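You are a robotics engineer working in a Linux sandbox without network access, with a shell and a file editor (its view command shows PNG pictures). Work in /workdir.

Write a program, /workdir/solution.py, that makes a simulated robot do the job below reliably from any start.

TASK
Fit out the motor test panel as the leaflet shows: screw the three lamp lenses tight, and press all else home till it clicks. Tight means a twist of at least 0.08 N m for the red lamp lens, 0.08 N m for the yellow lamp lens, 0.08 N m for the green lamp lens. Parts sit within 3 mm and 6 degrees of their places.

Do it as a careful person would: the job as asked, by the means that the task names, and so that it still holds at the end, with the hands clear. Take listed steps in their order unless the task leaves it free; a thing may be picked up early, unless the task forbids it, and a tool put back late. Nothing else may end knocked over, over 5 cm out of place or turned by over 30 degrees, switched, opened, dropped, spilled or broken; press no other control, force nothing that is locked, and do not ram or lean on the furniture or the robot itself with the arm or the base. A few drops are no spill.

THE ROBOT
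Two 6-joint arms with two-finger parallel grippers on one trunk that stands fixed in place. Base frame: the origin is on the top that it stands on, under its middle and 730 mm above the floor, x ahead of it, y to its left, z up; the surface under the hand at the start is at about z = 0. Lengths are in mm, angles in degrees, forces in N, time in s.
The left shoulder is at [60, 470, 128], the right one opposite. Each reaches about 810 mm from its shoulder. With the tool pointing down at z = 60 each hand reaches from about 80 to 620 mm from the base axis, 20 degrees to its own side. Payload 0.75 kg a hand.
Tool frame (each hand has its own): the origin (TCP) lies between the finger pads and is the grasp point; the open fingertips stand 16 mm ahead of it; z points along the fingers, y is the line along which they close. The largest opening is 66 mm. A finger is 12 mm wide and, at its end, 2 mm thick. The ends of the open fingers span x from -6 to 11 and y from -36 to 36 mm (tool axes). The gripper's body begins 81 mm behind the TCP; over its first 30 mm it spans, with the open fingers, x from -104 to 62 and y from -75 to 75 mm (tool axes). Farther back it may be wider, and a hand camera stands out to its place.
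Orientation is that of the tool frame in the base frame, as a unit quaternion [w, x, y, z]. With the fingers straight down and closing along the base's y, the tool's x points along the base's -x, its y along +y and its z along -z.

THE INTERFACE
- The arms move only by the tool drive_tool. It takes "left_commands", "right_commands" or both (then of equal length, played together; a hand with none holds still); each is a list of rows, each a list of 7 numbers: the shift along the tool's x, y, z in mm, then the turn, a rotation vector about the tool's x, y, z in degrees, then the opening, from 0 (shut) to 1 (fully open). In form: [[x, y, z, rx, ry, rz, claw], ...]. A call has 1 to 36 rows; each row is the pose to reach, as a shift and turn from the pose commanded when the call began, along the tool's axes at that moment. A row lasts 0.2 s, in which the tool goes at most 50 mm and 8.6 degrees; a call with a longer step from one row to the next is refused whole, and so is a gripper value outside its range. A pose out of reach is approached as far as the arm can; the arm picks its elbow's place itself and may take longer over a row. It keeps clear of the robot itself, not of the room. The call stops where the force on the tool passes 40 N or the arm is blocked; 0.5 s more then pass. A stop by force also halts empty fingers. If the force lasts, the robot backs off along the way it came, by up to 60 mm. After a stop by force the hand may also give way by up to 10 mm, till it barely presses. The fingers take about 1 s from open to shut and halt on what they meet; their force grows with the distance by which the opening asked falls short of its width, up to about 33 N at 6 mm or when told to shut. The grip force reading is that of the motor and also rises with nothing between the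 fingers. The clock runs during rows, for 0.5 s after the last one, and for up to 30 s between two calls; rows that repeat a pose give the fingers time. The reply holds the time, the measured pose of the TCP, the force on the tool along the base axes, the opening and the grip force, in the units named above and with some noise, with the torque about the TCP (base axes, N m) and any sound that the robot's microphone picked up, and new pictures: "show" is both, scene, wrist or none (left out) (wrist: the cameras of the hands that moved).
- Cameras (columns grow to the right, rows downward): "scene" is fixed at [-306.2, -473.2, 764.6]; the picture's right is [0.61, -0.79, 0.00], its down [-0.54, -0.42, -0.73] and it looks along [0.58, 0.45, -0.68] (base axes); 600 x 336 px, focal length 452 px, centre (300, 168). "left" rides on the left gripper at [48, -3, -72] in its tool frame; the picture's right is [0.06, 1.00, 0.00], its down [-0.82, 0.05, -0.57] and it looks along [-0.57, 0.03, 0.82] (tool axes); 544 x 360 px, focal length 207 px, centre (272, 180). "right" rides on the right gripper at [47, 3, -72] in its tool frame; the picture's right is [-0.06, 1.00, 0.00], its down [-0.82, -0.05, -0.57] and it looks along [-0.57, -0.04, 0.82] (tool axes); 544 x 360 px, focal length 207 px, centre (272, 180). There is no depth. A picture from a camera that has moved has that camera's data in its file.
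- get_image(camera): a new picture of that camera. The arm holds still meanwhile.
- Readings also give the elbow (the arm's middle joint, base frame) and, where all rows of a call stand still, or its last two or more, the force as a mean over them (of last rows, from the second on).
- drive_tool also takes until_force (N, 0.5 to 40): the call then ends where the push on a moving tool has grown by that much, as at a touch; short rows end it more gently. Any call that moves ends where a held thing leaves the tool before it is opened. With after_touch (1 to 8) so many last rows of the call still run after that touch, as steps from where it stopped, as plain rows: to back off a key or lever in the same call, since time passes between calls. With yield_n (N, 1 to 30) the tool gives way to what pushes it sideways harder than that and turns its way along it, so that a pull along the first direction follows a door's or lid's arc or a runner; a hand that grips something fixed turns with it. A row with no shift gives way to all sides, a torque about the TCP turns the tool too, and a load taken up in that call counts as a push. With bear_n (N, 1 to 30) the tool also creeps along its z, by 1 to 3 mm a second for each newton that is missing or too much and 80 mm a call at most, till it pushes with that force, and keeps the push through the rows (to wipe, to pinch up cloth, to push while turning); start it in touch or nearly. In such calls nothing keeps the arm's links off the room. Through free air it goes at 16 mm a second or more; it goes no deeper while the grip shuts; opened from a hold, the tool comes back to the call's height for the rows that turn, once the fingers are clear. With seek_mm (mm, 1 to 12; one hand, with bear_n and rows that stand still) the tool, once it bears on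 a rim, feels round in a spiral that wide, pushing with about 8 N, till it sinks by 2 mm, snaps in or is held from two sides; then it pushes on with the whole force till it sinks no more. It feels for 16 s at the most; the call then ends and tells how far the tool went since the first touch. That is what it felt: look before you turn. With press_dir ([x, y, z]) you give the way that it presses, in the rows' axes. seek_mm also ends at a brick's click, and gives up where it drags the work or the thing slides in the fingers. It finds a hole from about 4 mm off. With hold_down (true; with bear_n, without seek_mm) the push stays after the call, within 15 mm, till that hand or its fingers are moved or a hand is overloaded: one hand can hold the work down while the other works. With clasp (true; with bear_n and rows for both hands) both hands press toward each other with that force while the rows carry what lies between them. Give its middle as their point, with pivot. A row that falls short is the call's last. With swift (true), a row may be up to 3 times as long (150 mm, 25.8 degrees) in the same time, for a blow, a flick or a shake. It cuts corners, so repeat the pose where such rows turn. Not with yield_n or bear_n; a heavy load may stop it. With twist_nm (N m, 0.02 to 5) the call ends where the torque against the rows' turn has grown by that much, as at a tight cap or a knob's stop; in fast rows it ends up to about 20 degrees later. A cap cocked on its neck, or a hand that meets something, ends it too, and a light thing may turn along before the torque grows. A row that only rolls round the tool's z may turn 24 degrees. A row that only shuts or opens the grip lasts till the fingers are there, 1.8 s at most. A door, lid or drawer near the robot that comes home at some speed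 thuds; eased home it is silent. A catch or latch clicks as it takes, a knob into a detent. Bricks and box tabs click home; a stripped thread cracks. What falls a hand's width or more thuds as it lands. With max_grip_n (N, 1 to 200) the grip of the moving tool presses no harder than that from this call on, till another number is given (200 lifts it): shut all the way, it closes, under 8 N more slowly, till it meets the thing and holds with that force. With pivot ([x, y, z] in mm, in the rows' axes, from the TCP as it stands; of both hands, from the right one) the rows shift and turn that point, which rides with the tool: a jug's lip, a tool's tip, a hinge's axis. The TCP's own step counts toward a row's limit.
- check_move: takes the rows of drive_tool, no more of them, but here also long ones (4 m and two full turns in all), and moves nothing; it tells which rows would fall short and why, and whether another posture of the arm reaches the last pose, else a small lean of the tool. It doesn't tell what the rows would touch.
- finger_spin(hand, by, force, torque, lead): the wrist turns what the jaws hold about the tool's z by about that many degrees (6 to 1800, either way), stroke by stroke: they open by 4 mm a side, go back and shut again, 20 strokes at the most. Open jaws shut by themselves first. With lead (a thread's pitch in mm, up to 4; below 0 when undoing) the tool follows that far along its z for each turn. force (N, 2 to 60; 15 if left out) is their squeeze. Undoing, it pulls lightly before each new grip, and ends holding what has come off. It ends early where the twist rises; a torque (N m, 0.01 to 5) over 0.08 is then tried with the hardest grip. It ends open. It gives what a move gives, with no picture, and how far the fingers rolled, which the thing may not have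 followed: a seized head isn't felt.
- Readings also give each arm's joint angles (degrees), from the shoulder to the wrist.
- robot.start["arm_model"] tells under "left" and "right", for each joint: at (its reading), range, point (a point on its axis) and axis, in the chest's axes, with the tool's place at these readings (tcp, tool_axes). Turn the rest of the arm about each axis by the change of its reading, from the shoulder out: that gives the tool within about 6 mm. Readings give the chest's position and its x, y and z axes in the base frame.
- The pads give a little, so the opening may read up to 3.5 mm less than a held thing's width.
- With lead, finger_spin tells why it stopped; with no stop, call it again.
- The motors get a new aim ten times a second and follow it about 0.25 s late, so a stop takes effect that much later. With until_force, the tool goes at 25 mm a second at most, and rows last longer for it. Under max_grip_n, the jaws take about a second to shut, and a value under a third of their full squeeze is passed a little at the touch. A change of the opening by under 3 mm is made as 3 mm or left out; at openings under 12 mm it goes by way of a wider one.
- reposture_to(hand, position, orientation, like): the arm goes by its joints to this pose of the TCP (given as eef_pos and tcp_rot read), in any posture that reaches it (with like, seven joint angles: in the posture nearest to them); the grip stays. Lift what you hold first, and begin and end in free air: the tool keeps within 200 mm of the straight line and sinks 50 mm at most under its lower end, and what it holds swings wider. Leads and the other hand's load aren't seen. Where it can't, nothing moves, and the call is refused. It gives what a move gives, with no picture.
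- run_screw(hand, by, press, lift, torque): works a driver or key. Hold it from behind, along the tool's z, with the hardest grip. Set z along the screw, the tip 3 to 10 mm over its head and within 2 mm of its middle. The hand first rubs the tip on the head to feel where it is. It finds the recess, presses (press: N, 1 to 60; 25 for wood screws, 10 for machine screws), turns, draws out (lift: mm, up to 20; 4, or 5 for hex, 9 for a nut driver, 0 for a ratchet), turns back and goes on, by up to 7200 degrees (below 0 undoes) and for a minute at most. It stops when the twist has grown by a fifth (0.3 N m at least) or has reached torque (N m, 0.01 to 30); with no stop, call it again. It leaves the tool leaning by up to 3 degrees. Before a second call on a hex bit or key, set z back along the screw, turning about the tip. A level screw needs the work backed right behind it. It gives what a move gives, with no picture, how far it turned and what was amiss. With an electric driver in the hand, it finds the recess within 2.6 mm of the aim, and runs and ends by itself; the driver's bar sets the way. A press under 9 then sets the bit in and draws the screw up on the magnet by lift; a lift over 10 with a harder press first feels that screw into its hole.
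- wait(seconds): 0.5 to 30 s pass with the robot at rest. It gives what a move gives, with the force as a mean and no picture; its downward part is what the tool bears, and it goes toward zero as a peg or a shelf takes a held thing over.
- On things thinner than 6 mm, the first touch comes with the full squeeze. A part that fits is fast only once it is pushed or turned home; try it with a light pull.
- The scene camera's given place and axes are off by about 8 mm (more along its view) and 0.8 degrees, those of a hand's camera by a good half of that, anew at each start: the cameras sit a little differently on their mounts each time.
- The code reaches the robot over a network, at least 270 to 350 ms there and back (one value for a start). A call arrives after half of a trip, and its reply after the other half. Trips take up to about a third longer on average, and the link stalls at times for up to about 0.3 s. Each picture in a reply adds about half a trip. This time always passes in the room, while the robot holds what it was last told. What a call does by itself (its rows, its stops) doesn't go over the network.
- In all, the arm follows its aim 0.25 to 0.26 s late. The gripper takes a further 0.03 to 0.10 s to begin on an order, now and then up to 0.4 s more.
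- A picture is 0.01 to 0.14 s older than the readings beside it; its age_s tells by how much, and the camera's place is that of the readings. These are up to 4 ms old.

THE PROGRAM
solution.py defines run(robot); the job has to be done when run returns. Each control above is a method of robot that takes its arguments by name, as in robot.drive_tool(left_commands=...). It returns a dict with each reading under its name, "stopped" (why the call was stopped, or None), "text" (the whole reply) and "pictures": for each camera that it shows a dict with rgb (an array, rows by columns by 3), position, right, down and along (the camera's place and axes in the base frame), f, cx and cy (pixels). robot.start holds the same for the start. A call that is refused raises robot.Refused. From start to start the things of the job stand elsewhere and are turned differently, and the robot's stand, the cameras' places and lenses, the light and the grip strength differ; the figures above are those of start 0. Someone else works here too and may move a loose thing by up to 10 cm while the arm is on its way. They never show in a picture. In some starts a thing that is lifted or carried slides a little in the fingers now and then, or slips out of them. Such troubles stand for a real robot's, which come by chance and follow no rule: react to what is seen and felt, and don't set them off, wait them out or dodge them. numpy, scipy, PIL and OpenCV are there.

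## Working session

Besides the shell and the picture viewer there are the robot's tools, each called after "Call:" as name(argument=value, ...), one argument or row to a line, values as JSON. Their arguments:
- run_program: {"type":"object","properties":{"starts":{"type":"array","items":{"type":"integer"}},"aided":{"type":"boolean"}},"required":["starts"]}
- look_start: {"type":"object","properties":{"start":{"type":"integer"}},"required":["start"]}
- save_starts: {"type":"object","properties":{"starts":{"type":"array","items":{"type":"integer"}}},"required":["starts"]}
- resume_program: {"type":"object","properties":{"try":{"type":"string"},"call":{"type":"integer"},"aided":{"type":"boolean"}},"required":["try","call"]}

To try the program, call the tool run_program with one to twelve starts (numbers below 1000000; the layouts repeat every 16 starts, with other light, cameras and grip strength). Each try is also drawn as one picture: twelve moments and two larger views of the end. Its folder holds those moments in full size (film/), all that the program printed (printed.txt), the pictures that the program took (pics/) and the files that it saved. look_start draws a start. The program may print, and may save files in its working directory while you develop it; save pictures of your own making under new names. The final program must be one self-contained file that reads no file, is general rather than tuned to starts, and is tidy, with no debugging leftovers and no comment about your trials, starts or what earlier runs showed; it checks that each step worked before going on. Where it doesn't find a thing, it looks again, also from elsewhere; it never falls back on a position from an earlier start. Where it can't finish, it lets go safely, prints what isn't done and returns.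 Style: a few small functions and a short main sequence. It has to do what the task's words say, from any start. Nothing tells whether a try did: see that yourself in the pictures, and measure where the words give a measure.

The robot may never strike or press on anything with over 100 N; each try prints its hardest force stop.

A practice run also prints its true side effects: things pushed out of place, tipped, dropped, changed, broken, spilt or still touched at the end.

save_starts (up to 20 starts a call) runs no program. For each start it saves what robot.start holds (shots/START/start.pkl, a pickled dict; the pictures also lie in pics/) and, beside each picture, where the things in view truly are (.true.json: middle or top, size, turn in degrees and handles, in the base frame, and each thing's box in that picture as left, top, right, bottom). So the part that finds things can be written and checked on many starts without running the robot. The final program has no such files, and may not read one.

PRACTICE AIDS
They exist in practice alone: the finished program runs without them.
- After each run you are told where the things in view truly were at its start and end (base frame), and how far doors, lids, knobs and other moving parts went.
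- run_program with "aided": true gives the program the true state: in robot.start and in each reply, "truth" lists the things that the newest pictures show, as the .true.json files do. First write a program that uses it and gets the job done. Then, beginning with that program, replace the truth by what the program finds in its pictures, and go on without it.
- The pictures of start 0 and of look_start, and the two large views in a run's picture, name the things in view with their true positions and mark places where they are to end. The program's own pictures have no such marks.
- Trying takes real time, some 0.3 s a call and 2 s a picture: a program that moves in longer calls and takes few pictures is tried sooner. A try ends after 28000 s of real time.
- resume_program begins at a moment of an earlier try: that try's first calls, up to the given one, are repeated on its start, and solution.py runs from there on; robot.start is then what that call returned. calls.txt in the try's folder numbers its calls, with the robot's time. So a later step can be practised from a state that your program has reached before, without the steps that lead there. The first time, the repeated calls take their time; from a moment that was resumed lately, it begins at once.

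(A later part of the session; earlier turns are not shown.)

```bash
cd /workdir; cat src/a_geom.py src/b_kin.py src/c_shape.py src/d_parts.py
```

```text
"""Fit out the motor test panel: find each part, stand it up if need be, and push or screw it home."""
import contextlib
import functools
import itertools

import cv2
import numpy as np
from scipy.optimize import least_squares
from scipy.spatial import ConvexHull
from scipy.spatial.transform import Rotation

cv2.setNumThreads(1)

# ---------------------------------------------------------------- poses (4 x 4 matrices; mm and degrees)
X, Y, Z = np.eye(3)
DOWN = np.diag([-1.0, 1.0, -1.0])


def rot(vector):
    return cv2.Rodrigues(np.radians(np.asarray(vector, float)))[0]


def rotvec(R):
    return np.degrees(Rotation.from_matrix(R[:3, :3]).as_rotvec())


def pose(R=np.eye(3), p=(0, 0, 0)):
    T = np.eye(4)
    T[:3, :3], T[:3, 3] = R, p
    return T


def inv(T):
    return pose(T[:3, :3].T, -T[:3, :3].T @ T[:3, 3])


def apply(T, points):
    return np.asarray(points, float) @ T[:3, :3].T + T[:3, 3]


def shifted(T, by):
    return pose(T[:3, :3], T[:3, 3] + by)


def step(x):
    """The pose made of the shift x[:3] and the rotation vector x[3:]."""
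    return pose(rot(x[3:]), x[:3])


def unstep(T):
    return np.r_[T[:3, 3], rotvec(T)]


def squared(T):
    """The same pose, with the rounding errors taken out of its axes."""
    u, _, v = np.linalg.svd(T[:3, :3])
    return pose(u @ v, T[:3, 3])


def between(A, B, share):
    return pose(A[:3, :3] @ rot(share * rotvec(inv(A) @ B)), A[:3, 3] + share * (B[:3, 3] - A[:3, 3]))


def unit(v):
    return v / (np.linalg.norm(v, axis=-1, keepdims=True) + 1e-12)


def angle(a, b):
    return np.degrees(np.arccos(np.clip(unit(a) @ unit(b), -1, 1)))


def pointing_down(p, yaw=0, lean=0):
    """A tool pose at p; a positive lean raises the camera's side of the hand."""
    return pose(rot(yaw * Z) @ DOWN @ rot(lean * Y), p)


# ---------------------------------------------------------------- the arms' joints
SIDE = {'left': 1, 'right': -1}
UPPER_ARM, FOREARM, HAND_LENGTH, ELBOW_BEND = 305.85, 300.0, 199.75, 11.23
JOINT_LOW, JOINT_HIGH = np.array([-150, -60, 14, -120, 14, -168]), np.array([150, 64, 168, 120, 121, 168])


def shoulder(side):
    return np.array([60.0, 470.0 * side, 128.0])


def turns(degrees, i, j):
    """Rotation matrices, one for each angle, that turn axis i toward axis j."""
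    a = np.radians(degrees)
    R = np.zeros(np.shape(a) + (3, 3)) + np.eye(3)
    R[..., i, i] = R[..., j, j] = np.cos(a)
    R[..., j, i], R[..., i, j] = np.sin(a), -np.sin(a)
    return R


def links(side, q):
    """Elbow, wrist and tool pose for joint angles q (one set or many)."""
    waist = turns(-side * q[..., 0], 0, 1)
    elbow = shoulder(side) + UPPER_ARM * (waist @ turns(q[..., 1] + ELBOW_BEND, 2, 0))[..., 2]
    forearm = waist @ turns(q[..., 1] + q[..., 2], 2, 0)
    wrist = elbow + FOREARM * forearm[..., 2]
    T = np.zeros(q.shape[:-1] + (4, 4)) + np.eye(4)
    T[..., :3, :3] = forearm @ turns(-side * q[..., 3], 0, 1) @ turns(q[..., 4], 2, 0) @ turns(-side * q[..., 5], 0, 1)
    T[..., :3, 3] = wrist + HAND_LENGTH * T[..., :3, 2]
    return elbow, wrist, T


def forward(side, q):
    return links(side, q)[2]


def inverse(side, T):
    """Joint angles for tool poses (one or many); out of reach the arm comes out stretched."""
    w = T[..., :3, 3] - HAND_LENGTH * T[..., :3, 2] - shoulder(side)
    out = np.hypot(w[..., 0], w[..., 1])
    far = np.clip(np.hypot(out, w[..., 2]), 20, UPPER_ARM + FOREARM - 0.01)
    waist = np.degrees(np.arctan2(w[..., 1], w[..., 0]))
    bend = np.degrees(np.arccos((far ** 2 - UPPER_ARM ** 2 - FOREARM ** 2) / (2 * UPPER_ARM * FOREARM)))
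    upper = np.degrees(np.arctan2(out, w[..., 2]) - np.arccos((far ** 2 + UPPER_ARM ** 2 - FOREARM ** 2) / (2 * UPPER_ARM * far)))
    W = turns(-upper - bend, 2, 0) @ turns(-waist, 0, 1) @ T[..., :3, :3]
    roll, pitch, spin = np.degrees([np.arctan2(W[..., 1, 2], W[..., 0, 2]), np.arccos(np.clip(W[..., 2, 2], -1, 1)),
                                    np.arctan2(W[..., 2, 1], -W[..., 2, 0])])
    return np.stack([-side * waist, upper - ELBOW_BEND, bend + ELBOW_BEND, -side * roll, pitch, -side * spin], -1)


def joint_room(q):
    """Degrees left to the nearest joint limit."""
    return np.minimum(q - JOINT_LOW, JOINT_HIGH - q).min(-1)


def jacobian(side, q):
    """Shift and turn of the tool, in base axes, for a degree of each joint."""
    T, moved = forward(side, q), forward(side, q + 0.01 * np.eye(6))
    spin = moved[:, :3, :3] @ T[:3, :3].T
    return np.c_[moved[:, :3, 3] - T[:3, 3], np.degrees(spin[:, [2, 0, 1], [1, 2, 0]])].T / 0.01


# ---------------------------------------------------------------- shapes, made of convex pieces
def box(low, high, round_by=0.0):
    """The corner points of a box; with round_by, of one whose edges are rounded."""
    low, high = np.array(low, float), np.array(high, float)
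    signs = np.array(list(itertools.product((-1, 1), repeat=3)))
    ways = unit(np.array([w for w in itertools.product((0, 1), repeat=3) if any(w)], float)) if round_by else np.zeros((1, 3))
    corners = (low + high) / 2 + signs * ((high - low) / 2 - round_by)
    return (corners[:, None] + round_by * signs[:, None] * ways).reshape(-1, 3)


def lathe(profile, at=(0, 0), sides=32):
    """Points of a body turned about z; profile lists (radius, z)."""
    a = np.arange(sides) * 2 * np.pi / sides
    return np.vstack([np.c_[at[0] + r * np.cos(a), at[1] + r * np.sin(a), np.full(sides, z)] for r, z in profile])


def block(middle, half, heights, round_by=0.1):
    """Points of a rectangle with rounded corners at each of the heights."""
    ring = lathe([(1, 0)], sides=12)[:, :2] @ rot(15 * Z)[:2, :2] / np.cos(np.radians(15))
    ring = round_by * ring + middle + np.sign(ring) * (np.array(half) - round_by)
    return np.vstack([np.c_[ring, np.full(12, z)] for z in heights])


class Piece:
    """A convex body, or a flat mark that shows toward `facing`. Its outline is looked for if it has a tint."""

    def __init__(self, points, tint=None, facing=None):
        self.points, self.tint, self.facing = np.asarray(points, float), tint, facing
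        self.middle = (self.points.min(0) + self.points.max(0)) / 2
        self.radius = np.linalg.norm(self.points - self.middle, axis=1).max()
        if facing is None:
            planes = ConvexHull(self.points).equations
            self.planes = planes[np.unique(planes.round(3), axis=0, return_index=True)[1]]

    def blocks(self, eye, points, grow):
        """Which points this piece, grown by so much, hides from the eye."""
        a = self.planes[:, :3] @ eye + self.planes[:, 3] - grow
        b = points @ self.planes[:, :3].T + self.planes[:, 3] - grow
        t = a / np.where(a == b, 1e-9, a - b)
        return np.where(a > 0, np.where(b < 0, t, 2), 0).max(1) < np.where((a <= 0) & (b > 0), t, 1).min(1)


class Shape(tuple):
    """The pieces of one rigid thing."""

    def __new__(cls, *pieces):
        return super().__new__(cls, pieces)

    def __init__(self, *pieces):
        self.solids = [k for k, piece in enumerate(self) if piece.facing is None]
        self.corners = np.vstack([self[k].points for k in self.solids])
        self.middle = (self.corners.min(0) + self.corners.max(0)) / 2
        self.tints = np.array([piece.tint or '' for piece in self])
        self.balls = np.array([[*self[k].middle, self[k].radius] for k in self.solids])

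    def blocks(self, eye, points, grow, owners=-1):
        """Which points are hidden from the eye by a piece that is not their own."""
        rays, to = unit(points - eye), self.balls[:, :3] - eye
        near = (to ** 2).sum(1)[:, None] - (to @ rays.T) ** 2 < (self.balls[:, 3:] + 2 * abs(grow)) ** 2
        hidden = np.zeros(len(points), bool)
        for i in np.flatnonzero(near.any(1)):
            asked = near[i] & ~hidden & (owners != self.solids[i])
            hidden[asked] = self[self.solids[i]].blocks(eye, points[asked], grow)
        return hidden


class Thing:
    def __init__(self, shape, T):
        self.shape, self.T = shape, T

    @property
    def middle(self):
        return apply(self.T, self.shape.middle)


# ---------------------------------------------------------------- the things of the job
def pins(places):
    return [Piece(lathe([(2, 0), (2, -8), (1, -9)], at, 8), 'brass') for at in places]


def holes(places, z):
    return [Piece(lathe([(2.15, z)], at, 12), 'dark', Z) for at in places]


# Panel and boards have their axes as seen from the robot: x away from it, y to the left, z up from the table.
PANEL_TOP, SOCKET_TOP, FUSE_BASE_TOP, LAMP_DISC_TOP = 33.1, 43.4, 38.6, 36.9
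LINK_PLACES = [(0, -35), (0, -70), (0, -105)]
RELAY_PLACES = [(72, -35), (72, -100)]
FUSE_PLACES = [(0, 38), (0, 74), (0, 110)]
LAMP_PLACES = [(-72, 75), (-72, 0), (-72, -75)]
RING_PLACES = [(72, 105), (72, 45)]
LINK_PINS, RELAY_PINS = np.array([(-9.5, 0), (9.5, 0)]), np.array([(9, 0), (-7, 9), (-7, -9)])
BOARD_TOP, NEST_TOP = 9.0, 20.0
NESTS, LINK_HOLDERS = [(60, -75), (-10, -75)], [(60, 85), (60, 45), (60, 5)]


def panel_shape():
    pieces = [Piece(box((-105.1, -140.1, 2.8), (105.1, 140.1, PANEL_TOP), 3.6), 'grey'),
              Piece(block(FUSE_PLACES[1], (28.9, 50.9), [PANEL_TOP, FUSE_BASE_TOP], 1), 'dark')]
    for at in LINK_PLACES:
        pieces += [Piece(block(at, (20, 11), [PANEL_TOP, SOCKET_TOP - 0.1], 2)),
                   Piece(block(at, (20, 11), [SOCKET_TOP - 0.1], 2), 'light', Z), *holes(LINK_PINS + at, SOCKET_TOP)]
    for at in RELAY_PLACES:
        pieces += [Piece(block(at, (19.9, 19.9), [PANEL_TOP, SOCKET_TOP], 2), 'dark'), *holes(RELAY_PINS + at, SOCKET_TOP + 0.1)]
    for _, y in FUSE_PLACES:
        pieces += [Piece(block((x, y), (3.7, 9.9), [FUSE_BASE_TOP, 49.6])) for x in (-20, 20)]
    for at in LAMP_PLACES:
        pieces += [Piece(lathe([(15, LAMP_DISC_TOP)], at), 'light', Z), Piece(lathe([(15, PANEL_TOP), (15, LAMP_DISC_TOP - 0.1)], at, 16)),
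                   Piece(lathe([(9.3, LAMP_DISC_TOP), (9.3, 42.7)], at, 16), 'brass'), Piece(lathe([(4, 42.7), (4, 51)], at, 8))]
    for at, r in zip(RING_PLACES, (21.35, 18.3)):
        pieces += [Piece(lathe([(r, 41.8)], at), 'light', Z), Piece(lathe([(r, PANEL_TOP), (r, 41.7)], at, 16))]
    return Shape(*pieces)


def board_shape(*fittings):
    return Shape(Piece(block((0, 0), (110, 115), [0, BOARD_TOP]), 'tan'), Piece(block((-98, 0), (9, 55), [BOARD_TOP + 0.1]), 'grey', Z), *fittings)


def capacitor_shape(r, height, band, band_tint, tint, top_tint):
    return Shape(Piece(lathe([(r + 0.1, z) for z in band]), band_tint), Piece(lathe([(r - 1.6, height + 0.2)]), top_tint, Z),
                 Piece(lathe([(r - 0.5, 0), (r, 0.7), (r, height - 0.7), (r - 0.5, height)]), tint))


def relay_shape(tint, *extras):
    return Shape(Piece(box((-16.9, -16.9, 5), (16.9, 16.9, 44), 1.8), tint), Piece(box((-16.8, -16.8, 0), (16.8, 16.8, 6.1), 0.8), 'dark'),
                 Piece(block((-11, 0), (4, 12.7), [44.5]), 'white', Z), Piece(box((-17.1, -14.1, 25.3), (-17, 14.1, 34.7)), 'grey', -X),
                 *pins(RELAY_PINS), *extras)


def lens_shape(tint):
    profile = [(12.5, 0), (13.4, 16.7), (12.9, 19), (11.6, 21.1), (9.45, 22.9), (6.7, 24.3), (3.5, 25.1), (0.7, 25.4)]
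    return Shape(Piece(lathe(profile, sides=24), tint), Piece(lathe([(9.6, -0.1)], sides=24), 'dark', -Z))


@functools.lru_cache(None)
def finger_shape(gap):
    """Both fingers in the tool's axes: the blade, whose outline is known well, and the bulge behind it."""
    blade = [(-1.4, -0.1, 16), (8.5, -0.1, 16), (-1.4, 1.75, 16), (8.5, 1.75, 16), (18.5, 23.9, -34), (18.5, 5.3, -34),
             (-32.85, 8.8, -70), (-32.85, 28.8, -70), (18.5, 23.9, -70)]
    bulge = [(x, y, z) for x, z, far in [(-20, -32, 24), (18, -32, 24), (27, -40, 33), (28, -60, 36), (20, -85, 36), (-20, -85, 36)]
             for y in (12, far)]
    return Shape(*[Piece((np.array(points) + gap / 2 * Y) * (1, side, 1), tint)
                   for side in (1, -1) for points, tint in ((blade, 'dark'), (bulge, None))])


PANEL = panel_shape()
FUSE_BOARD = board_shape(*[Piece(block((x, y), (4.5, 11), [BOARD_TOP, 23])) for x in (-25, -65) for y in (5, -40, -85)])
RELAY_BOARD = board_shape(*[Piece(block(at, (21, 21), [BOARD_TOP, NEST_TOP])) for at in NESTS],
                          *[Piece(block(at, (20, 11), [BOARD_TOP, NEST_TOP])) for at in LINK_HOLDERS],
                          *holes([pin + at for at in LINK_HOLDERS for pin in LINK_PINS], NEST_TOP + 0.1))
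LEAFLET = Shape(Piece([(x, y, z) for x, z in ((-96, 0), (50, 265), (96, 0)) for y in (-210, 210)], 'white'))
TRUNK = Shape(Piece(lathe([(60, 0), (60, 400)])),
              *[Piece(lathe([(r, 0), (r, top)], (60, y))) for y in (-470, 470) for r, top in ((116, 20), (106, 142), (78, 200))])

UPRIGHT, LYING, FLAT, OVERTURNED = np.eye(3), rot(90 * Y), rot(90 * X), rot(180 * X)
ROUND, HALF_TURN, KEYED = range(0, 360, 15), (0, 180), (0,)
ALONG_X, ALONG_Y, ALONG_Z = rot(-90 * Z) @ DOWN, DOWN, FLAT  # the line along which the fingers close
LEANS = [0, 20, -20, 35, -35, 40, -40, 45, -45, 50, -50, 55, -55, 70, -70, 90, -90]


def grips(R, width, heights, leans, depths, cost=0.0):
    """Ways to hold a part, as (tool pose in its axes, width, cost). The tool is turned by R and then leans. Its pads
    close on the point of the part's axis at one of the heights, which lies so deep behind the fingertips."""
    found = []
    for (i, height), lean, depth, roll in itertools.product(enumerate(heights), leans, depths, (0, 180)):
        turned, pad = R @ rot(lean * Y) @ rot(roll * Z), (3.5 * min(1, 6 / depth), 0, 16 - depth)
        found.append((pose(turned, height * Z - turned @ pad), width, cost + 0.1 * i + 0.6 * (1 - depth / max(depths)) ** 2))
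    return found


class Kind:
    """A sort of part. Its first piece has the tint by which it is spotted. It may be found in any of the attitudes, and
    put down in the rests or on the stands. Its entry is how high over its seat it is when it first meets the socket."""

    def __init__(self, name, shape, spins, attitudes, rests, holds, seats, entry, stands=()):
        self.name, self.shape, self.attitudes, self.rests, self.entry = name, shape, attitudes, rests, entry
        self.spins = np.array([pose(rot(spin * Z)) for spin in spins])
        self.round, self.patch = len(spins) > 2, np.prod(np.sort(np.ptp(shape[0].points, axis=0))[[0, 2]])
        self.grips, self.widths, self.grip_costs = map(np.array, zip(*holds))
        self.seats, self.stands = seats, [pose(p=(*at, NEST_TOP)) for at in stands]


def seats_at(places, z, R=UPRIGHT):
    return [pose(R, (*at, z)) for at in places]


def capacitor(name, shape, place):
    width, _, height = np.ptp(shape.corners, axis=0)
    holds = grips(ALONG_Y, width, height * np.array([0.6, 0.45, 0.75]), LEANS + [180, 135, -135], (14, 10, 6))
    holds += grips(ALONG_Z, height, [height / 2], [0], (8, 4), 2)
    return Kind(name, shape, ROUND, [LYING, UPRIGHT, OVERTURNED], [UPRIGHT, LYING], holds, seats_at([place], PANEL_TOP), 8.7)


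def relay(name, shape, place):
    sides = [LYING @ rot(turn * Z) for turn in (0, 90, 180, 270)]
    holds = [grip for closing in (ALONG_X, ALONG_Y) for grip in grips(closing, 34, (25, 18, 33), LEANS, (14, 8))]
    return Kind(name, shape, KEYED, sides + [UPRIGHT], sides, holds, seats_at([place], SOCKET_TOP), 9, NESTS)


def lens(tint, place):
    holds = grips(ALONG_Y, 27, (12, 15, 9), LEANS + [180, 135, -135, 130, -130, 140, -140], (8, 5, 3))
    return Kind(tint + ' lamp lens', lens_shape(tint), ROUND, [UPRIGHT, LYING, OVERTURNED], [UPRIGHT, LYING], holds, seats_at([place], LAMP_DISC_TOP), 5.8)


BLACK_CAPACITOR = capacitor('black capacitor', capacitor_shape(17.8, 59.6, (26.7, 45.1), 'yellow', 'dark', 'light'), RING_PLACES[0])
WHITE_CAPACITOR = capacitor('white capacitor', capacitor_shape(15, 51.7, (23.6, 38.1), 'blue', 'white', None), RING_PLACES[1])
RELAY = relay('orange relay', relay_shape('orange'), RELAY_PLACES[0])
TIMER = relay('blue timer', relay_shape('blue', Piece(lathe([(7.2, 44), (7.2, 47.9)], (5, 0), 16), 'dark')), RELAY_PLACES[1])
FUSE = Kind('fuse', Shape(*[Piece(lathe([(6.7, -z), (6.7, z)], sides=16), tint) for z, tint in ((3.5, 'red'), (16, 'white'), (25.3, 'grey'))]),
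            ROUND, [LYING], [LYING],
            grips(ALONG_Y, 13.5, (0, 6, -6, 12, -12), (90, 70, 110, 50, 130), (5.5, 4, 2.5)) + grips(ALONG_Z, 51, [0], [0], (5, 3), 1),
            seats_at(FUSE_PLACES, FUSE_BASE_TOP + 9.7, LYING), 8.5)
COVER = Kind('fuse cover', Shape(Piece(box((-6.5, -20, 27), (6.5, 20, 43.2), 2), 'dark'), Piece(box((-32.2, -54.1, 0), (32.2, 54.1, 28)), 'grey')),
             HALF_TURN, [UPRIGHT], [UPRIGHT], grips(ALONG_X, 13, [37], (0, 20, -20, 35, -35), [6]), seats_at(FUSE_PLACES[1:2], PANEL_TOP), 5.5)
LINK = Kind('link plug', Shape(Piece(box((-15.7, -6.5, 0), (15.7, 6.5, 19.3), 1.2), 'red'), *pins(LINK_PINS)), HALF_TURN,
            [FLAT, UPRIGHT, LYING, OVERTURNED], [FLAT],
            grips(ALONG_X, 31.5, (10, 13), LEANS + [180, 135, -135], (7, 4.5, 3, 1)) + grips(ALONG_Y, 13, [10], LEANS, (7, 4.5), 0.3)
            + grips(ALONG_Z, 19.3, [9.7], (0, 20, -20, 180, 160, -160), (3, 1), 1),
            seats_at(LINK_PLACES, SOCKET_TOP), 9)
LENSES = [lens(tint, place) for tint, place in zip(('red', 'yellow', 'green'), LAMP_PLACES)]
LEAFLET_ORDER = [BLACK_CAPACITOR, WHITE_CAPACITOR, RELAY, TIMER, FUSE, COVER, LINK, *LENSES]
```

```bash
cd /workdir; cat src/e_fit.py src/f_hand.py src/g_find.py
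```

```text
# ---------------------------------------------------------------- fitting shapes to the edges in pictures
TINTS = {
    'red': (0.04, 0.30, lambda r, g, b: r - g - np.maximum(g - b, 0)),
    'orange': (0.07, 0.18, lambda r, g, b: np.minimum(r - g, g - b)),
    'yellow': (0.06, 0.18, lambda r, g, b: np.minimum(r, g) - b - 0.6 * np.maximum(r - g, 0)),
    'green': (0.04, 0.18, lambda r, g, b: g - np.maximum(r, b)),
    'blue': (0.0, 0.12, lambda r, g, b: b - np.maximum(r, g)),
    'brass': (0.06, 0.26, lambda r, g, b: (r + g) / 2 - b),
    'tan': (-0.02, 0.10, lambda r, g, b: r - b)}


def tint_level(tint, rgb):
    """A number that is higher inside a piece of this tint than around it."""
    r, g, b = rgb[..., 0], rgb[..., 1], rgb[..., 2]
    total = r + g + b + 24
    if tint in TINTS:
        low, high, chroma = TINTS[tint]
        return np.clip((chroma(r, g, b) / total - low) / (high - low), 0, 1)
    if tint in ('dark', 'light'):
        return np.log(total / 300) * (0.8 if tint == 'light' else -0.8)
    least = np.minimum(np.minimum(r, g), b)
    colour = (np.maximum(np.maximum(r, g), b) - least) / total
    return 1 - 7 * colour if tint == 'grey' else np.log((least + 8) / 100) - 3 * colour


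class View:
    """A picture, the camera's pose, and the things of the hand that stand in the way."""

    def __init__(self, picture, T, in_hand=(), balance=1.0):
        self.picture, self.T, self.in_hand, self.levels = picture, T, list(in_hand), {}
        self.rgb, self.balance = np.asarray(picture['rgb'], np.float32), np.float32(balance)
        self.f, self.centre = picture['f'], np.array([picture['cx'], picture['cy']]) - 0.5

    def project(self, points):
        """Pixels and depths of points that are given in the camera's axes."""
        return points[..., :2] / np.maximum(points[..., 2:], 1) * self.f + self.centre, points[..., 2]

    def pixels(self, points):
        return self.project(apply(inv(self.T), points))

    def holds(self, uv, margin=0):
        return ((uv > margin) & (uv < np.array(self.rgb.shape[1::-1]) - 1 - margin)).all(-1)

    def colours(self, uv, tint=None):
        """The colours at a table of pixels, or the smoothed level of one tint."""
        if tint and tint not in self.levels:
            self.levels[tint] = cv2.GaussianBlur(tint_level(tint, self.rgb * self.balance), (0, 0), 1.0)
        found = cv2.remap(self.levels[tint] if tint else self.rgb, uv.astype(np.float32), None, cv2.INTER_LINEAR, borderMode=cv2.BORDER_REPLICATE)
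        return found if tint else found * self.balance

    def hidden(self, points, others=(), grow=1.5):
        """Which points are behind the hand or behind one of the other things."""
        out = np.zeros(len(points), bool)
        for thing in [*self.in_hand, *others]:
            back = inv(thing.T)
            out |= thing.shape.blocks(apply(back, self.T[:3, 3]), apply(back, points), grow)
        return out

    def shows(self, points, others=()):
        return self.holds(self.pixels(points)[0], 3) & ~self.hidden(points, others)


def outline(shape, T, view, others=(), spacing=3.0, grow=1.5):
    """Points on the visible outlines of a shape, their outward normals in the picture, and where they come from."""
    to_camera = inv(view.T) @ T
    eye = inv(to_camera)[:3, 3]
    found = []
    for k, piece in enumerate(shape):
        if piece.tint is None or (piece.facing is not None and unit(eye - piece.middle) @ piece.facing < 0.2):
            continue
        uv, depth = view.project(apply(to_camera, piece.points))
        front = np.flatnonzero(depth > 5)
        if len(front) < 3:
            continue
        a = front[cv2.convexHull(uv[front].astype(np.float32), returnPoints=False)[:, 0]]
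        b = np.roll(a, -1)
        along = uv[b] - uv[a]
        run = np.r_[0, np.cumsum(np.minimum(np.linalg.norm(along, axis=1), 300))]
        at = np.arange(0.5, int(np.clip(run[-1] / spacing, 8, 400))) * run[-1] / int(np.clip(run[-1] / spacing, 8, 400))
        i = np.minimum(np.searchsorted(run, at, 'right') - 1, len(a) - 1)
        w = (at - run[i]) / (run[i + 1] - run[i] + 1e-9)
        points = piece.points[a[i]] + w[:, None] * (piece.points[b[i]] - piece.points[a[i]])
        found.append(np.c_[points, unit(along[i]) @ [[0, -1], [1, 0]], np.full(len(i), k), a[i], b[i], w])
    found = np.vstack(found) if found else np.zeros((0, 9))
    found = found[view.holds(view.project(apply(to_camera, found[:, :3]))[0], 3)]
    found = found[~shape.blocks(eye, found[:, :3], -0.25, found[:, 5])]
    return found[~view.hidden(apply(T, found[:, :3]), others, grow)]


def find_edges(shape, samples, uv, view, reach):
    """For each outline point: how far out along its normal the picture's edge lies, and how clear that edge is."""
    t = np.arange(-reach - 2.5, reach + 2.6, 0.5)
    rgb = view.colours(uv[:, None] + t[:, None] * samples[:, None, 3:5])
    tints = shape.tints[samples[:, 5].astype(int)]
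    level = np.zeros(rgb.shape[:2])
    for tint in set(tints):
        level[tints == tint] = tint_level(tint, rgb[tints == tint])
    drop = (level[:, :-6] + level[:, 1:-5] - level[:, 5:-1] - level[:, 6:])[:, 2:-2] / 2
    best = np.argmax(np.sqrt(np.clip(drop, 0, 1)) * (1 - 0.5 * (t[5:-5] / (reach + 1)) ** 2), 1)
    rows = np.arange(len(uv))[:, None]
    near = rgb[rows, best[:, None] + np.arange(1, 10)]
    slope = np.einsum('nsc,nc->ns', near[:, :-1] - near[:, 1:], unit(near[:, 1] - near[:, -2]))
    slope = np.maximum(slope - 0.25 * slope.max(1, keepdims=True), 0) + 1e-6
    fine = slope @ np.arange(-1.75, 2, 0.5) / slope.sum(1)
    return t[5 + best] + fine, np.clip((drop[rows[:, 0], best] - 0.06) / 0.25, 0, 1)


class Fit:
    """A fitted pose; `match` is the share of its outline that lies on edges, `known` its information matrix."""

    def __init__(self, T, match=0.0, count=0, known=np.zeros((6, 6))):
        self.T, self.match, self.count, self.known = T, match, count, known
        self.score = (match - 0.4) * count


def fit(shape, T, views, spread, frame=None, reaches=(8, 5, 3, 2, 2), others=(), spacing=3.0, grow=1.5, expected=None):
    """Move a shape onto the edges in the views. It may stray from the expected pose by about `spread` in `frame`."""
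    expected = T if expected is None else expected
    frame = pose(p=expected[:3, 3]) if frame is None else frame
    prior = np.diag(1 / np.asarray(spread, float) ** 2)
    for reach in reaches:
        rows, gaps, clear = [], [], []
        for view in views:
            samples = outline(shape, T, view, others, spacing, grow)
            if not len(samples):
                continue
            world = apply(T, samples[:, :3])
            uv, depth = view.pixels(world)
            gap, sure = find_edges(shape, samples, uv, view, reach)
            normal = np.c_[samples[:, 3:5], -((uv - view.centre) * samples[:, 3:5]).sum(1) / view.f] * (view.f / depth)[:, None]
            normal = normal @ view.T[:3, :3].T @ frame[:3, :3]
            rows.append(np.c_[normal, np.radians(np.cross(apply(inv(frame), world), normal))])
            gaps.append(gap)
            clear.append(sure)
        if sum(map(len, gaps)) < 6:
            return Fit(T)
        J, gap, clear = np.vstack(rows), np.concatenate(gaps), np.concatenate(clear)
        strayed, x = unstep(inv(frame) @ T @ inv(expected) @ frame), np.zeros(6)
        for width in reach * np.array([0.6, 0.4, 0.25, 0.25]):
            weight = clear / (1 + ((gap - J @ x) / width) ** 2) ** 2 / (0.35 * reach) ** 2
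            known = J.T @ (J * weight[:, None])
            x = np.linalg.solve(known + prior, J.T @ (weight * gap) - prior @ strayed)
        T = squared(frame @ step(x) @ inv(frame) @ T)
    return Fit(T, np.mean(np.minimum(2 * clear, 1) * np.exp(-(gap - J @ x) ** 2 / 1.5)), len(gap), known)


def slide(shape, T, views, reach, others=(), spacing=3.0, steps=6):
    """The level shift of a shape that puts most of its outline on edges: the score and the shifted pose."""
    shifts = np.linspace(-reach, reach, 2 * steps + 1)
    shifts = np.array(list(itertools.product(shifts, shifts, [0])))
    score = np.zeros(len(shifts))
    for view in views:
        samples = outline(shape, T, view, others, spacing)
        uv = view.project(apply(inv(view.T) @ T, samples[:, :3])[:, None] + shifts @ view.T[:3, :3])[0]
        tints = shape.tints[samples[:, 5].astype(int)]
        for tint in set(tints):
            at, out = uv[tints == tint], 2 * samples[tints == tint, None, 3:5]
            score += (np.clip((view.colours(at - out, tint) - view.colours(at + out, tint)) / 0.3, -1, 1) - 0.25).sum(0)
    return score.max(), shifted(T, shifts[score.argmax()])


# ---------------------------------------------------------------- a hand: where it truly is, and how it is moved
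FULL_GAP = 66.0
# The readings are off by six joint offsets and by a shift and turn of the arm about its shoulder.
USUAL_ERRORS = np.array([0, 0.2, 0, 0, 0.15, 0, 0, 0, 0.4, 0, -0.3, 0])
ERROR_SPREAD = np.array([0.6, 0.5, 0.5, 2.6, 1.7, 2.8, 6, 4, 1.5, 0.3, 0.4, 0.4])
STIFFNESS = np.radians([43, 265, 227, 78, 37, 10.4])  # N m for a degree that a joint is held off its command


class Trouble(Exception):
    """A step did not work out."""


def sag_and_friction(q):
    """For each joint, in degrees: how far the arm's weight bends it, and how far it trails a moving command."""
    s, c = np.sin(np.radians(q)), np.cos(np.radians(q))
    fore_s, fore_c = np.sin(np.radians(q[1] + q[2])), np.cos(np.radians(q[1] + q[2]))
    reach = (UPPER_ARM * np.sin(np.radians(q[1] + ELBOW_BEND)) + FOREARM * fore_s + 100 * (fore_s * c[4] + fore_c * s[4] * c[3])) / 500
    sag = [0, 1.62 * reach - 0.19, 0.36, -0.41 * fore_s * s[3] * s[4], 0.33 * (fore_s * c[3] * c[4] + fore_c * s[4]), -0.07]
    return np.array(sag), np.array([0.17, 0.35 + 0.79 * abs(reach), 0.44, 0.13, 0.19, 0.28])


def pose_gap(A, B):
    """Shift and turn from pose A to pose B, in base axes."""
    return np.r_[B[:3, 3] - A[:3, 3], rotvec(B[:3, :3] @ A[:3, :3].T)]


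class Hand:
    def __init__(self, robot, name):
        self.robot, self.name, self.side = robot, name, SIDE[name]
        self.errors, self.balance = USUAL_ERRORS, np.ones(3)
        self.claw, self.aim, self.load, self.clicked = 1.0, None, None, False
        self.read(robot.start)
        picture = robot.start['pictures'][name]
        camera = squared(pose(np.array([picture['right'], picture['down'], picture['along']]).T, picture['position']))
        self.mount = inv(forward(self.side, self.q)) @ camera

    def read(self, reply):
        """Take in a reply. The joint angles come rounded, so the pose reading refines them."""
        self.reply, self.gap = reply, reply[self.name + '_finger_gap']
        self.force = np.array(reply[self.name + '_contact_force'])
        self.clicked |= any(sound in str(reply.get('heard')) for sound in ('snap', 'click'))
        q = np.array(reply[self.name + '_joint angles'])[[0, 1, 3, 4, 5, 6]]
        T = pose(Rotation.from_quat(np.roll(reply[self.name + '_tcp_rot'], -1)).as_matrix(), reply[self.name + '_eef_pos'])
        weights = np.array([10, 10, 10, 15, 15, 15])
        J = jacobian(self.side, q) * weights[:, None]
        self.q = q + np.linalg.solve(J.T @ J + np.eye(6) / 0.035 ** 2, J.T @ (weights * pose_gap(forward(self.side, q), T)))

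    def stand(self, errors):
        return pose(p=shoulder(self.side)) @ step(errors[6:]) @ pose(p=-shoulder(self.side))

    def tool(self, q, errors=None):
        """The tool's true pose at these joint readings."""
        errors = self.errors if errors is None else errors
        return self.stand(errors) @ forward(self.side, q + errors[:6])

    def joints(self, T):
        return inverse(self.side, inv(self.stand(self.errors)) @ T) - self.errors[:6]

    @property
    def T(self):
        return self.tool(self.q)

    def find_mount(self, views):
        """Find how the camera truly sits on the hand, from where the fingers show in its pictures."""
        bare, fingers = [View(view.picture, self.mount) for view in views], finger_shape(round(views[0].gap))
        tries = [fit(fingers, pose(p=self.mount[:3, :3] @ (a, b, 0)), bare, (3, 3, 6, 0.3, 0.3, 0.3), self.mount, (16, 12, 8, 5, 3, 2),
                     spacing=8, expected=np.eye(4)) for a, b in ((0, 0), (4, 4), (4, -4), (-4, 4), (-4, -4))]
        self.mount = inv(max(tries, key=lambda found: found.match).T) @ self.mount

    def view(self, picture, q, gap):
        tool = self.tool(q)
        view = View(picture, tool @ self.mount, [Thing(finger_shape(round(gap)), tool)], self.balance)
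        view.hand, view.q, view.gap = self, q, gap
        return view

    def renewed(self, view):
        """An earlier view, placed by what is now known about the arm."""
        return self.view(view.picture, view.q, view.gap)

    def look(self):
        """The view from here: the picture that came with the last move, or else a new one."""
        pictures = self.reply.pop('pictures', None) or self.robot.get_image(camera=self.name)['pictures']
        return self.view(pictures[self.name], self.q, self.gap)

    def anchor(self):
        """Rows count from the last command, which is not read back: make it a known one."""
        self.aim = forward(self.side, self.q - sag_and_friction(self.q)[0])
        turn = np.roll(Rotation.from_matrix(self.aim[:3, :3]).as_quat(), 1)
        self.read(self.robot.reposture_to(hand=self.name, position=self.aim[:3, 3].tolist(), orientation=turn.tolist()))

    def play(self, poses, show='none', **options):
        """Command poses as rows, in as many calls as that takes. Returns why the robot stopped, if it did."""
        while poses:
            rows = [[*unstep(inv(self.aim) @ T).tolist(), self.claw] for T in poses[:36]]
            count = next((k for k, row in enumerate(rows) if np.linalg.norm(row[3:6]) > 166), len(rows))
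            count = count if count == len(poses) else max(1, min(count, len(poses) - 5))
            self.aim, poses = poses[count - 1], poses[count:]
            self.read(self.robot.drive_tool(**{self.name + '_commands': rows[:count]}, show='none' if poses else show, **options))
            if self.reply['stopped']:
                self.aim = forward(self.side, self.q)
                return self.reply['stopped']
            if 'out of reach' in self.reply['text']:
                self.aim = None
                return 'a pose is out of reach'

    def send(self, commands, show='none'):
        """Play joint commands, with rows between them where they lie too far apart."""
        if self.aim is None:
            self.anchor()
        poses = []
        for last, T in itertools.pairwise([self.aim, *forward(self.side, np.array(commands))]):
            gap = pose_gap(last, T)
            count = int(max(np.linalg.norm(gap[:3]) / 49, np.linalg.norm(gap[3:]) / 8.4)) + 1
            poses += [between(last, T, (k + 1) / count) for k in range(count)]
        return self.play(poses, show)

    def roll(self, by, stride, **options):
        """Turn the hand about its own axis, clockwise as seen from behind, by a stride a row."""
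        angles = np.linspace(0, by, int(abs(by) / stride) + 2)[1:]
        return self.play([self.aim @ pose(rot(turn * Z)) for turn in angles], **options)

    def drive(self, route, speed=200, gap=None, show='none'):
        """Pass through joint positions, leading each joint by its sag and friction, and come to rest without strain."""
        self.claw = self.claw if gap is None else float(np.clip(gap / FULL_GAP, 0, 1))
        commands = []
        for a, b in zip([self.q, *route], route):
            moves = [pose_gap(*pair) for pair in itertools.pairwise(forward(self.side, np.linspace(a, b, 7)))]
            count = int(max(np.linalg.norm(moves, axis=1).sum() / speed * 5, np.linalg.norm(np.array(moves)[:, 3:], axis=1).sum() / 7.4)) + 1
            for q in np.linspace(a, b, count + 1)[1:]:
                sag, friction = sag_and_friction(q)
                commands.append(q - sag + friction * np.clip((b - a) / 0.05, -1, 1))
        stopped = self.send(commands + commands[-1:] * 2 + [q - sag], show)
        if stopped:
            raise Trouble(f'the {self.name} hand was stopped: {stopped}')

    def line(self, T, speed=100, **options):
        """Go straight to a pose."""
        count = int(np.linalg.norm(pose_gap(self.T, T)) / (speed / 5.2)) + 1
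        self.drive([self.joints(between(self.T, T, (k + 1) / count)) for k in range(count)], speed, **options)

    def push(self, T, force, through=None, circle=0):
        """Push straight down through a point, at the hand's present height over T; with circle, feel round meanwhile.
        The joints are springs, so each is commanded past its place by as much as its share of the load bends it."""
        T = shifted(T, (self.T[2, 3] - T[2, 3]) * Z)
        q = self.joints(T)
        J, (sag, friction) = jacobian(self.side, q), sag_and_friction(q)
        lever = np.zeros(3) if through is None else through - T[:3, 3]
        bend = J.T @ np.r_[np.degrees(-Z), np.cross(lever, -Z)] * force / 1000 / STIFFNESS
        bend += 0.6 * friction * np.clip(np.linalg.solve(J, np.r_[-Z, 0, 0, 0]) / 0.05, -1, 1) * min(force / 3, 1)
        now = inverse(self.side, self.aim)
        commands = list(np.linspace(now, q - sag + bend, 2 + int(np.abs(q - sag + bend - now).max() / 0.8))[1:])
        for turn in np.radians(np.arange(0, 721, 45) if circle else []):
            out, on = (np.linalg.solve(J, np.r_[np.cos(a), np.sin(a), 0, 0, 0, 0]) for a in (turn, turn + 1.2))
            commands.append(q - sag + bend + circle * min(1, 0.4 + turn / 8) * out + friction * (1, 0.5, 0.5, 1, 1, 1) * np.clip(on / 0.1, -1, 1))
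        return self.send(commands + [q - sag + bend] * 3)

    def settle(self, T, within, tries=5):
        """Correct small misses until the tool is this close to its place, seen from above."""
        for _ in range(tries):
            if np.linalg.norm(pose_gap(self.T, T)[:3] * (1, 1, 0.4)) < within:
                return
            self.line(T)

    def set_gap(self, gap, squeeze=200):
        """Move the fingers alone."""
        self.claw = float(np.clip(gap / FULL_GAP, 0, 1))
        self.read(self.robot.drive_tool(**{self.name + '_commands': [[0, 0, 0, 0, 0, 0, self.claw]] * 2}, max_grip_n=squeeze))

    def holds(self, width):
        """Whether the shut fingers stand as far apart as on a thing of this width."""
        return width - 5 < self.gap < width + 3


# ---------------------------------------------------------------- finding things in pictures
def levelled(T):
    """The nearest pose that stands flat on the table."""
    return pose(rot(np.degrees(np.arctan2(T[1, 0], T[0, 0])) * Z), T[:3, 3] * (1, 1, 0))


def hunt(shape, xs, ys, yaws, views, others=()):
    """The likeliest level poses of a large thing, anywhere in these ranges."""
    starts = itertools.product(np.arange(xs[0] + 30, xs[1] + 30, 60), np.arange(ys[0] + 30, ys[1] + 30, 60), yaws)
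    slid = [slide(shape, pose(rot(yaw * Z), (x, y, 0)), views, 30, others, spacing=9, steps=7) for x, y, yaw in starts]
    return [T for _, T in sorted(slid, key=lambda tried: -tried[0])[:4]]


def fit_level(shape, guesses, views, others=()):
    tries = [fit(shape, T, views, (15, 15, 0.01, 0.01, 0.01, 6), reaches=(10, 7, 4, 3, 2), others=others, spacing=6, grow=4) for T in guesses]
    return max(tries, key=lambda found: found.score)


def fit_panel(view, guesses, others=()):
    """The panel's pose as this one view has it, however far off the camera's own pose may be."""
    tries = [fit(PANEL, T, [view], (15, 15, 15, 5, 5, 5), view.T, (8, 6, 4, 3, 2, 2), others, 4, 2) for T in guesses]
    return max(tries, key=lambda found: found.score)


def spots(view, tint, height):
    """Places at this height where the view shows a patch of a tint, each with its area."""
    level = tint_level(tint, cv2.blur(view.rgb, (2, 2)) * view.balance)
    _, _, stats, middles = cv2.connectedComponentsWithStats((level > (0.45 if tint in TINTS else 0.4)).astype(np.uint8))
    rays = np.c_[(middles[1:] - 0.5 - view.centre) / view.f, np.ones(len(middles) - 1)] @ view.T[:3, :3].T
    depth = (height - view.T[2, 3]) / np.minimum(rays[:, 2], -1e-3)
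    areas = stats[1:, cv2.CC_STAT_AREA] * (depth / view.f) ** 2
    good = (areas > 25) & (areas < 4500) & (unit(rays)[:, 2] < -0.55)
    return (view.T[:3, 3] + rays * depth[:, None])[good], areas[good]


def best_views(views, place, others, count):
    """The views that show the surroundings of a place best: from near, from above and with little in the way."""
    ring, ranked = place + [(0, 0, 6), (16, 0, 6), (-16, 0, 6), (0, 16, 6), (0, -16, 6)], []
    for view in views:
        way, shown = view.T[:3, 3] - place, view.shows(ring, others).sum()
        if shown >= 4 and unit(way)[2] > 0.45:
            ranked.append((np.linalg.norm(way) * (1.8 - 0.16 * shown) / unit(way)[2], view))
    return [view for _, view in sorted(ranked, key=lambda entry: entry[0])[:count]]


def fit_part(kind, T, views, others, spread=(5, 5, 4, 12, 12, 15)):
    return fit(kind.shape, T, views, spread, pose(p=apply(T, kind.shape.middle)), (5, 4, 3, 2, 2), others, 2.5)


def search(kind, place, floor, views, others):
    """The best fit of a part whose tinted piece lies near a place, in whatever way it may be lying."""
    tries = []
    for R in kind.attitudes:
        slid = []
        for yaw in [0] if kind.round and abs(R[2, 2]) > 0.9 else range(0, 360, 20):
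            T = pose(rot(yaw * Z) @ R)
            T[2, 3] = floor - apply(T, kind.shape.corners)[:, 2].min()
            tinted, ray = apply(T, kind.shape[0].middle), place - views[0].T[:3, 3]
            T[:2, 3] = (place + ray * (tinted[2] - place[2]) / ray[2] - tinted)[:2]
            slid.append(slide(kind.shape, T, views[:2], 9, others, steps=4))
        tries += [fit_part(kind, T, views, others) for _, T in sorted(slid, key=lambda tried: -tried[0])[:3]]
    return max(tries, key=lambda found: found.score)


def rested(shape, T):
    """A fitted pose, lifted out of the table or a board if it came out a little too low."""
    lowest = apply(T, shape.corners)[:, 2].min()
    return shifted(T, ((BOARD_TOP if 6 < lowest < BOARD_TOP else max(lowest, 0)) - lowest) * Z)
```

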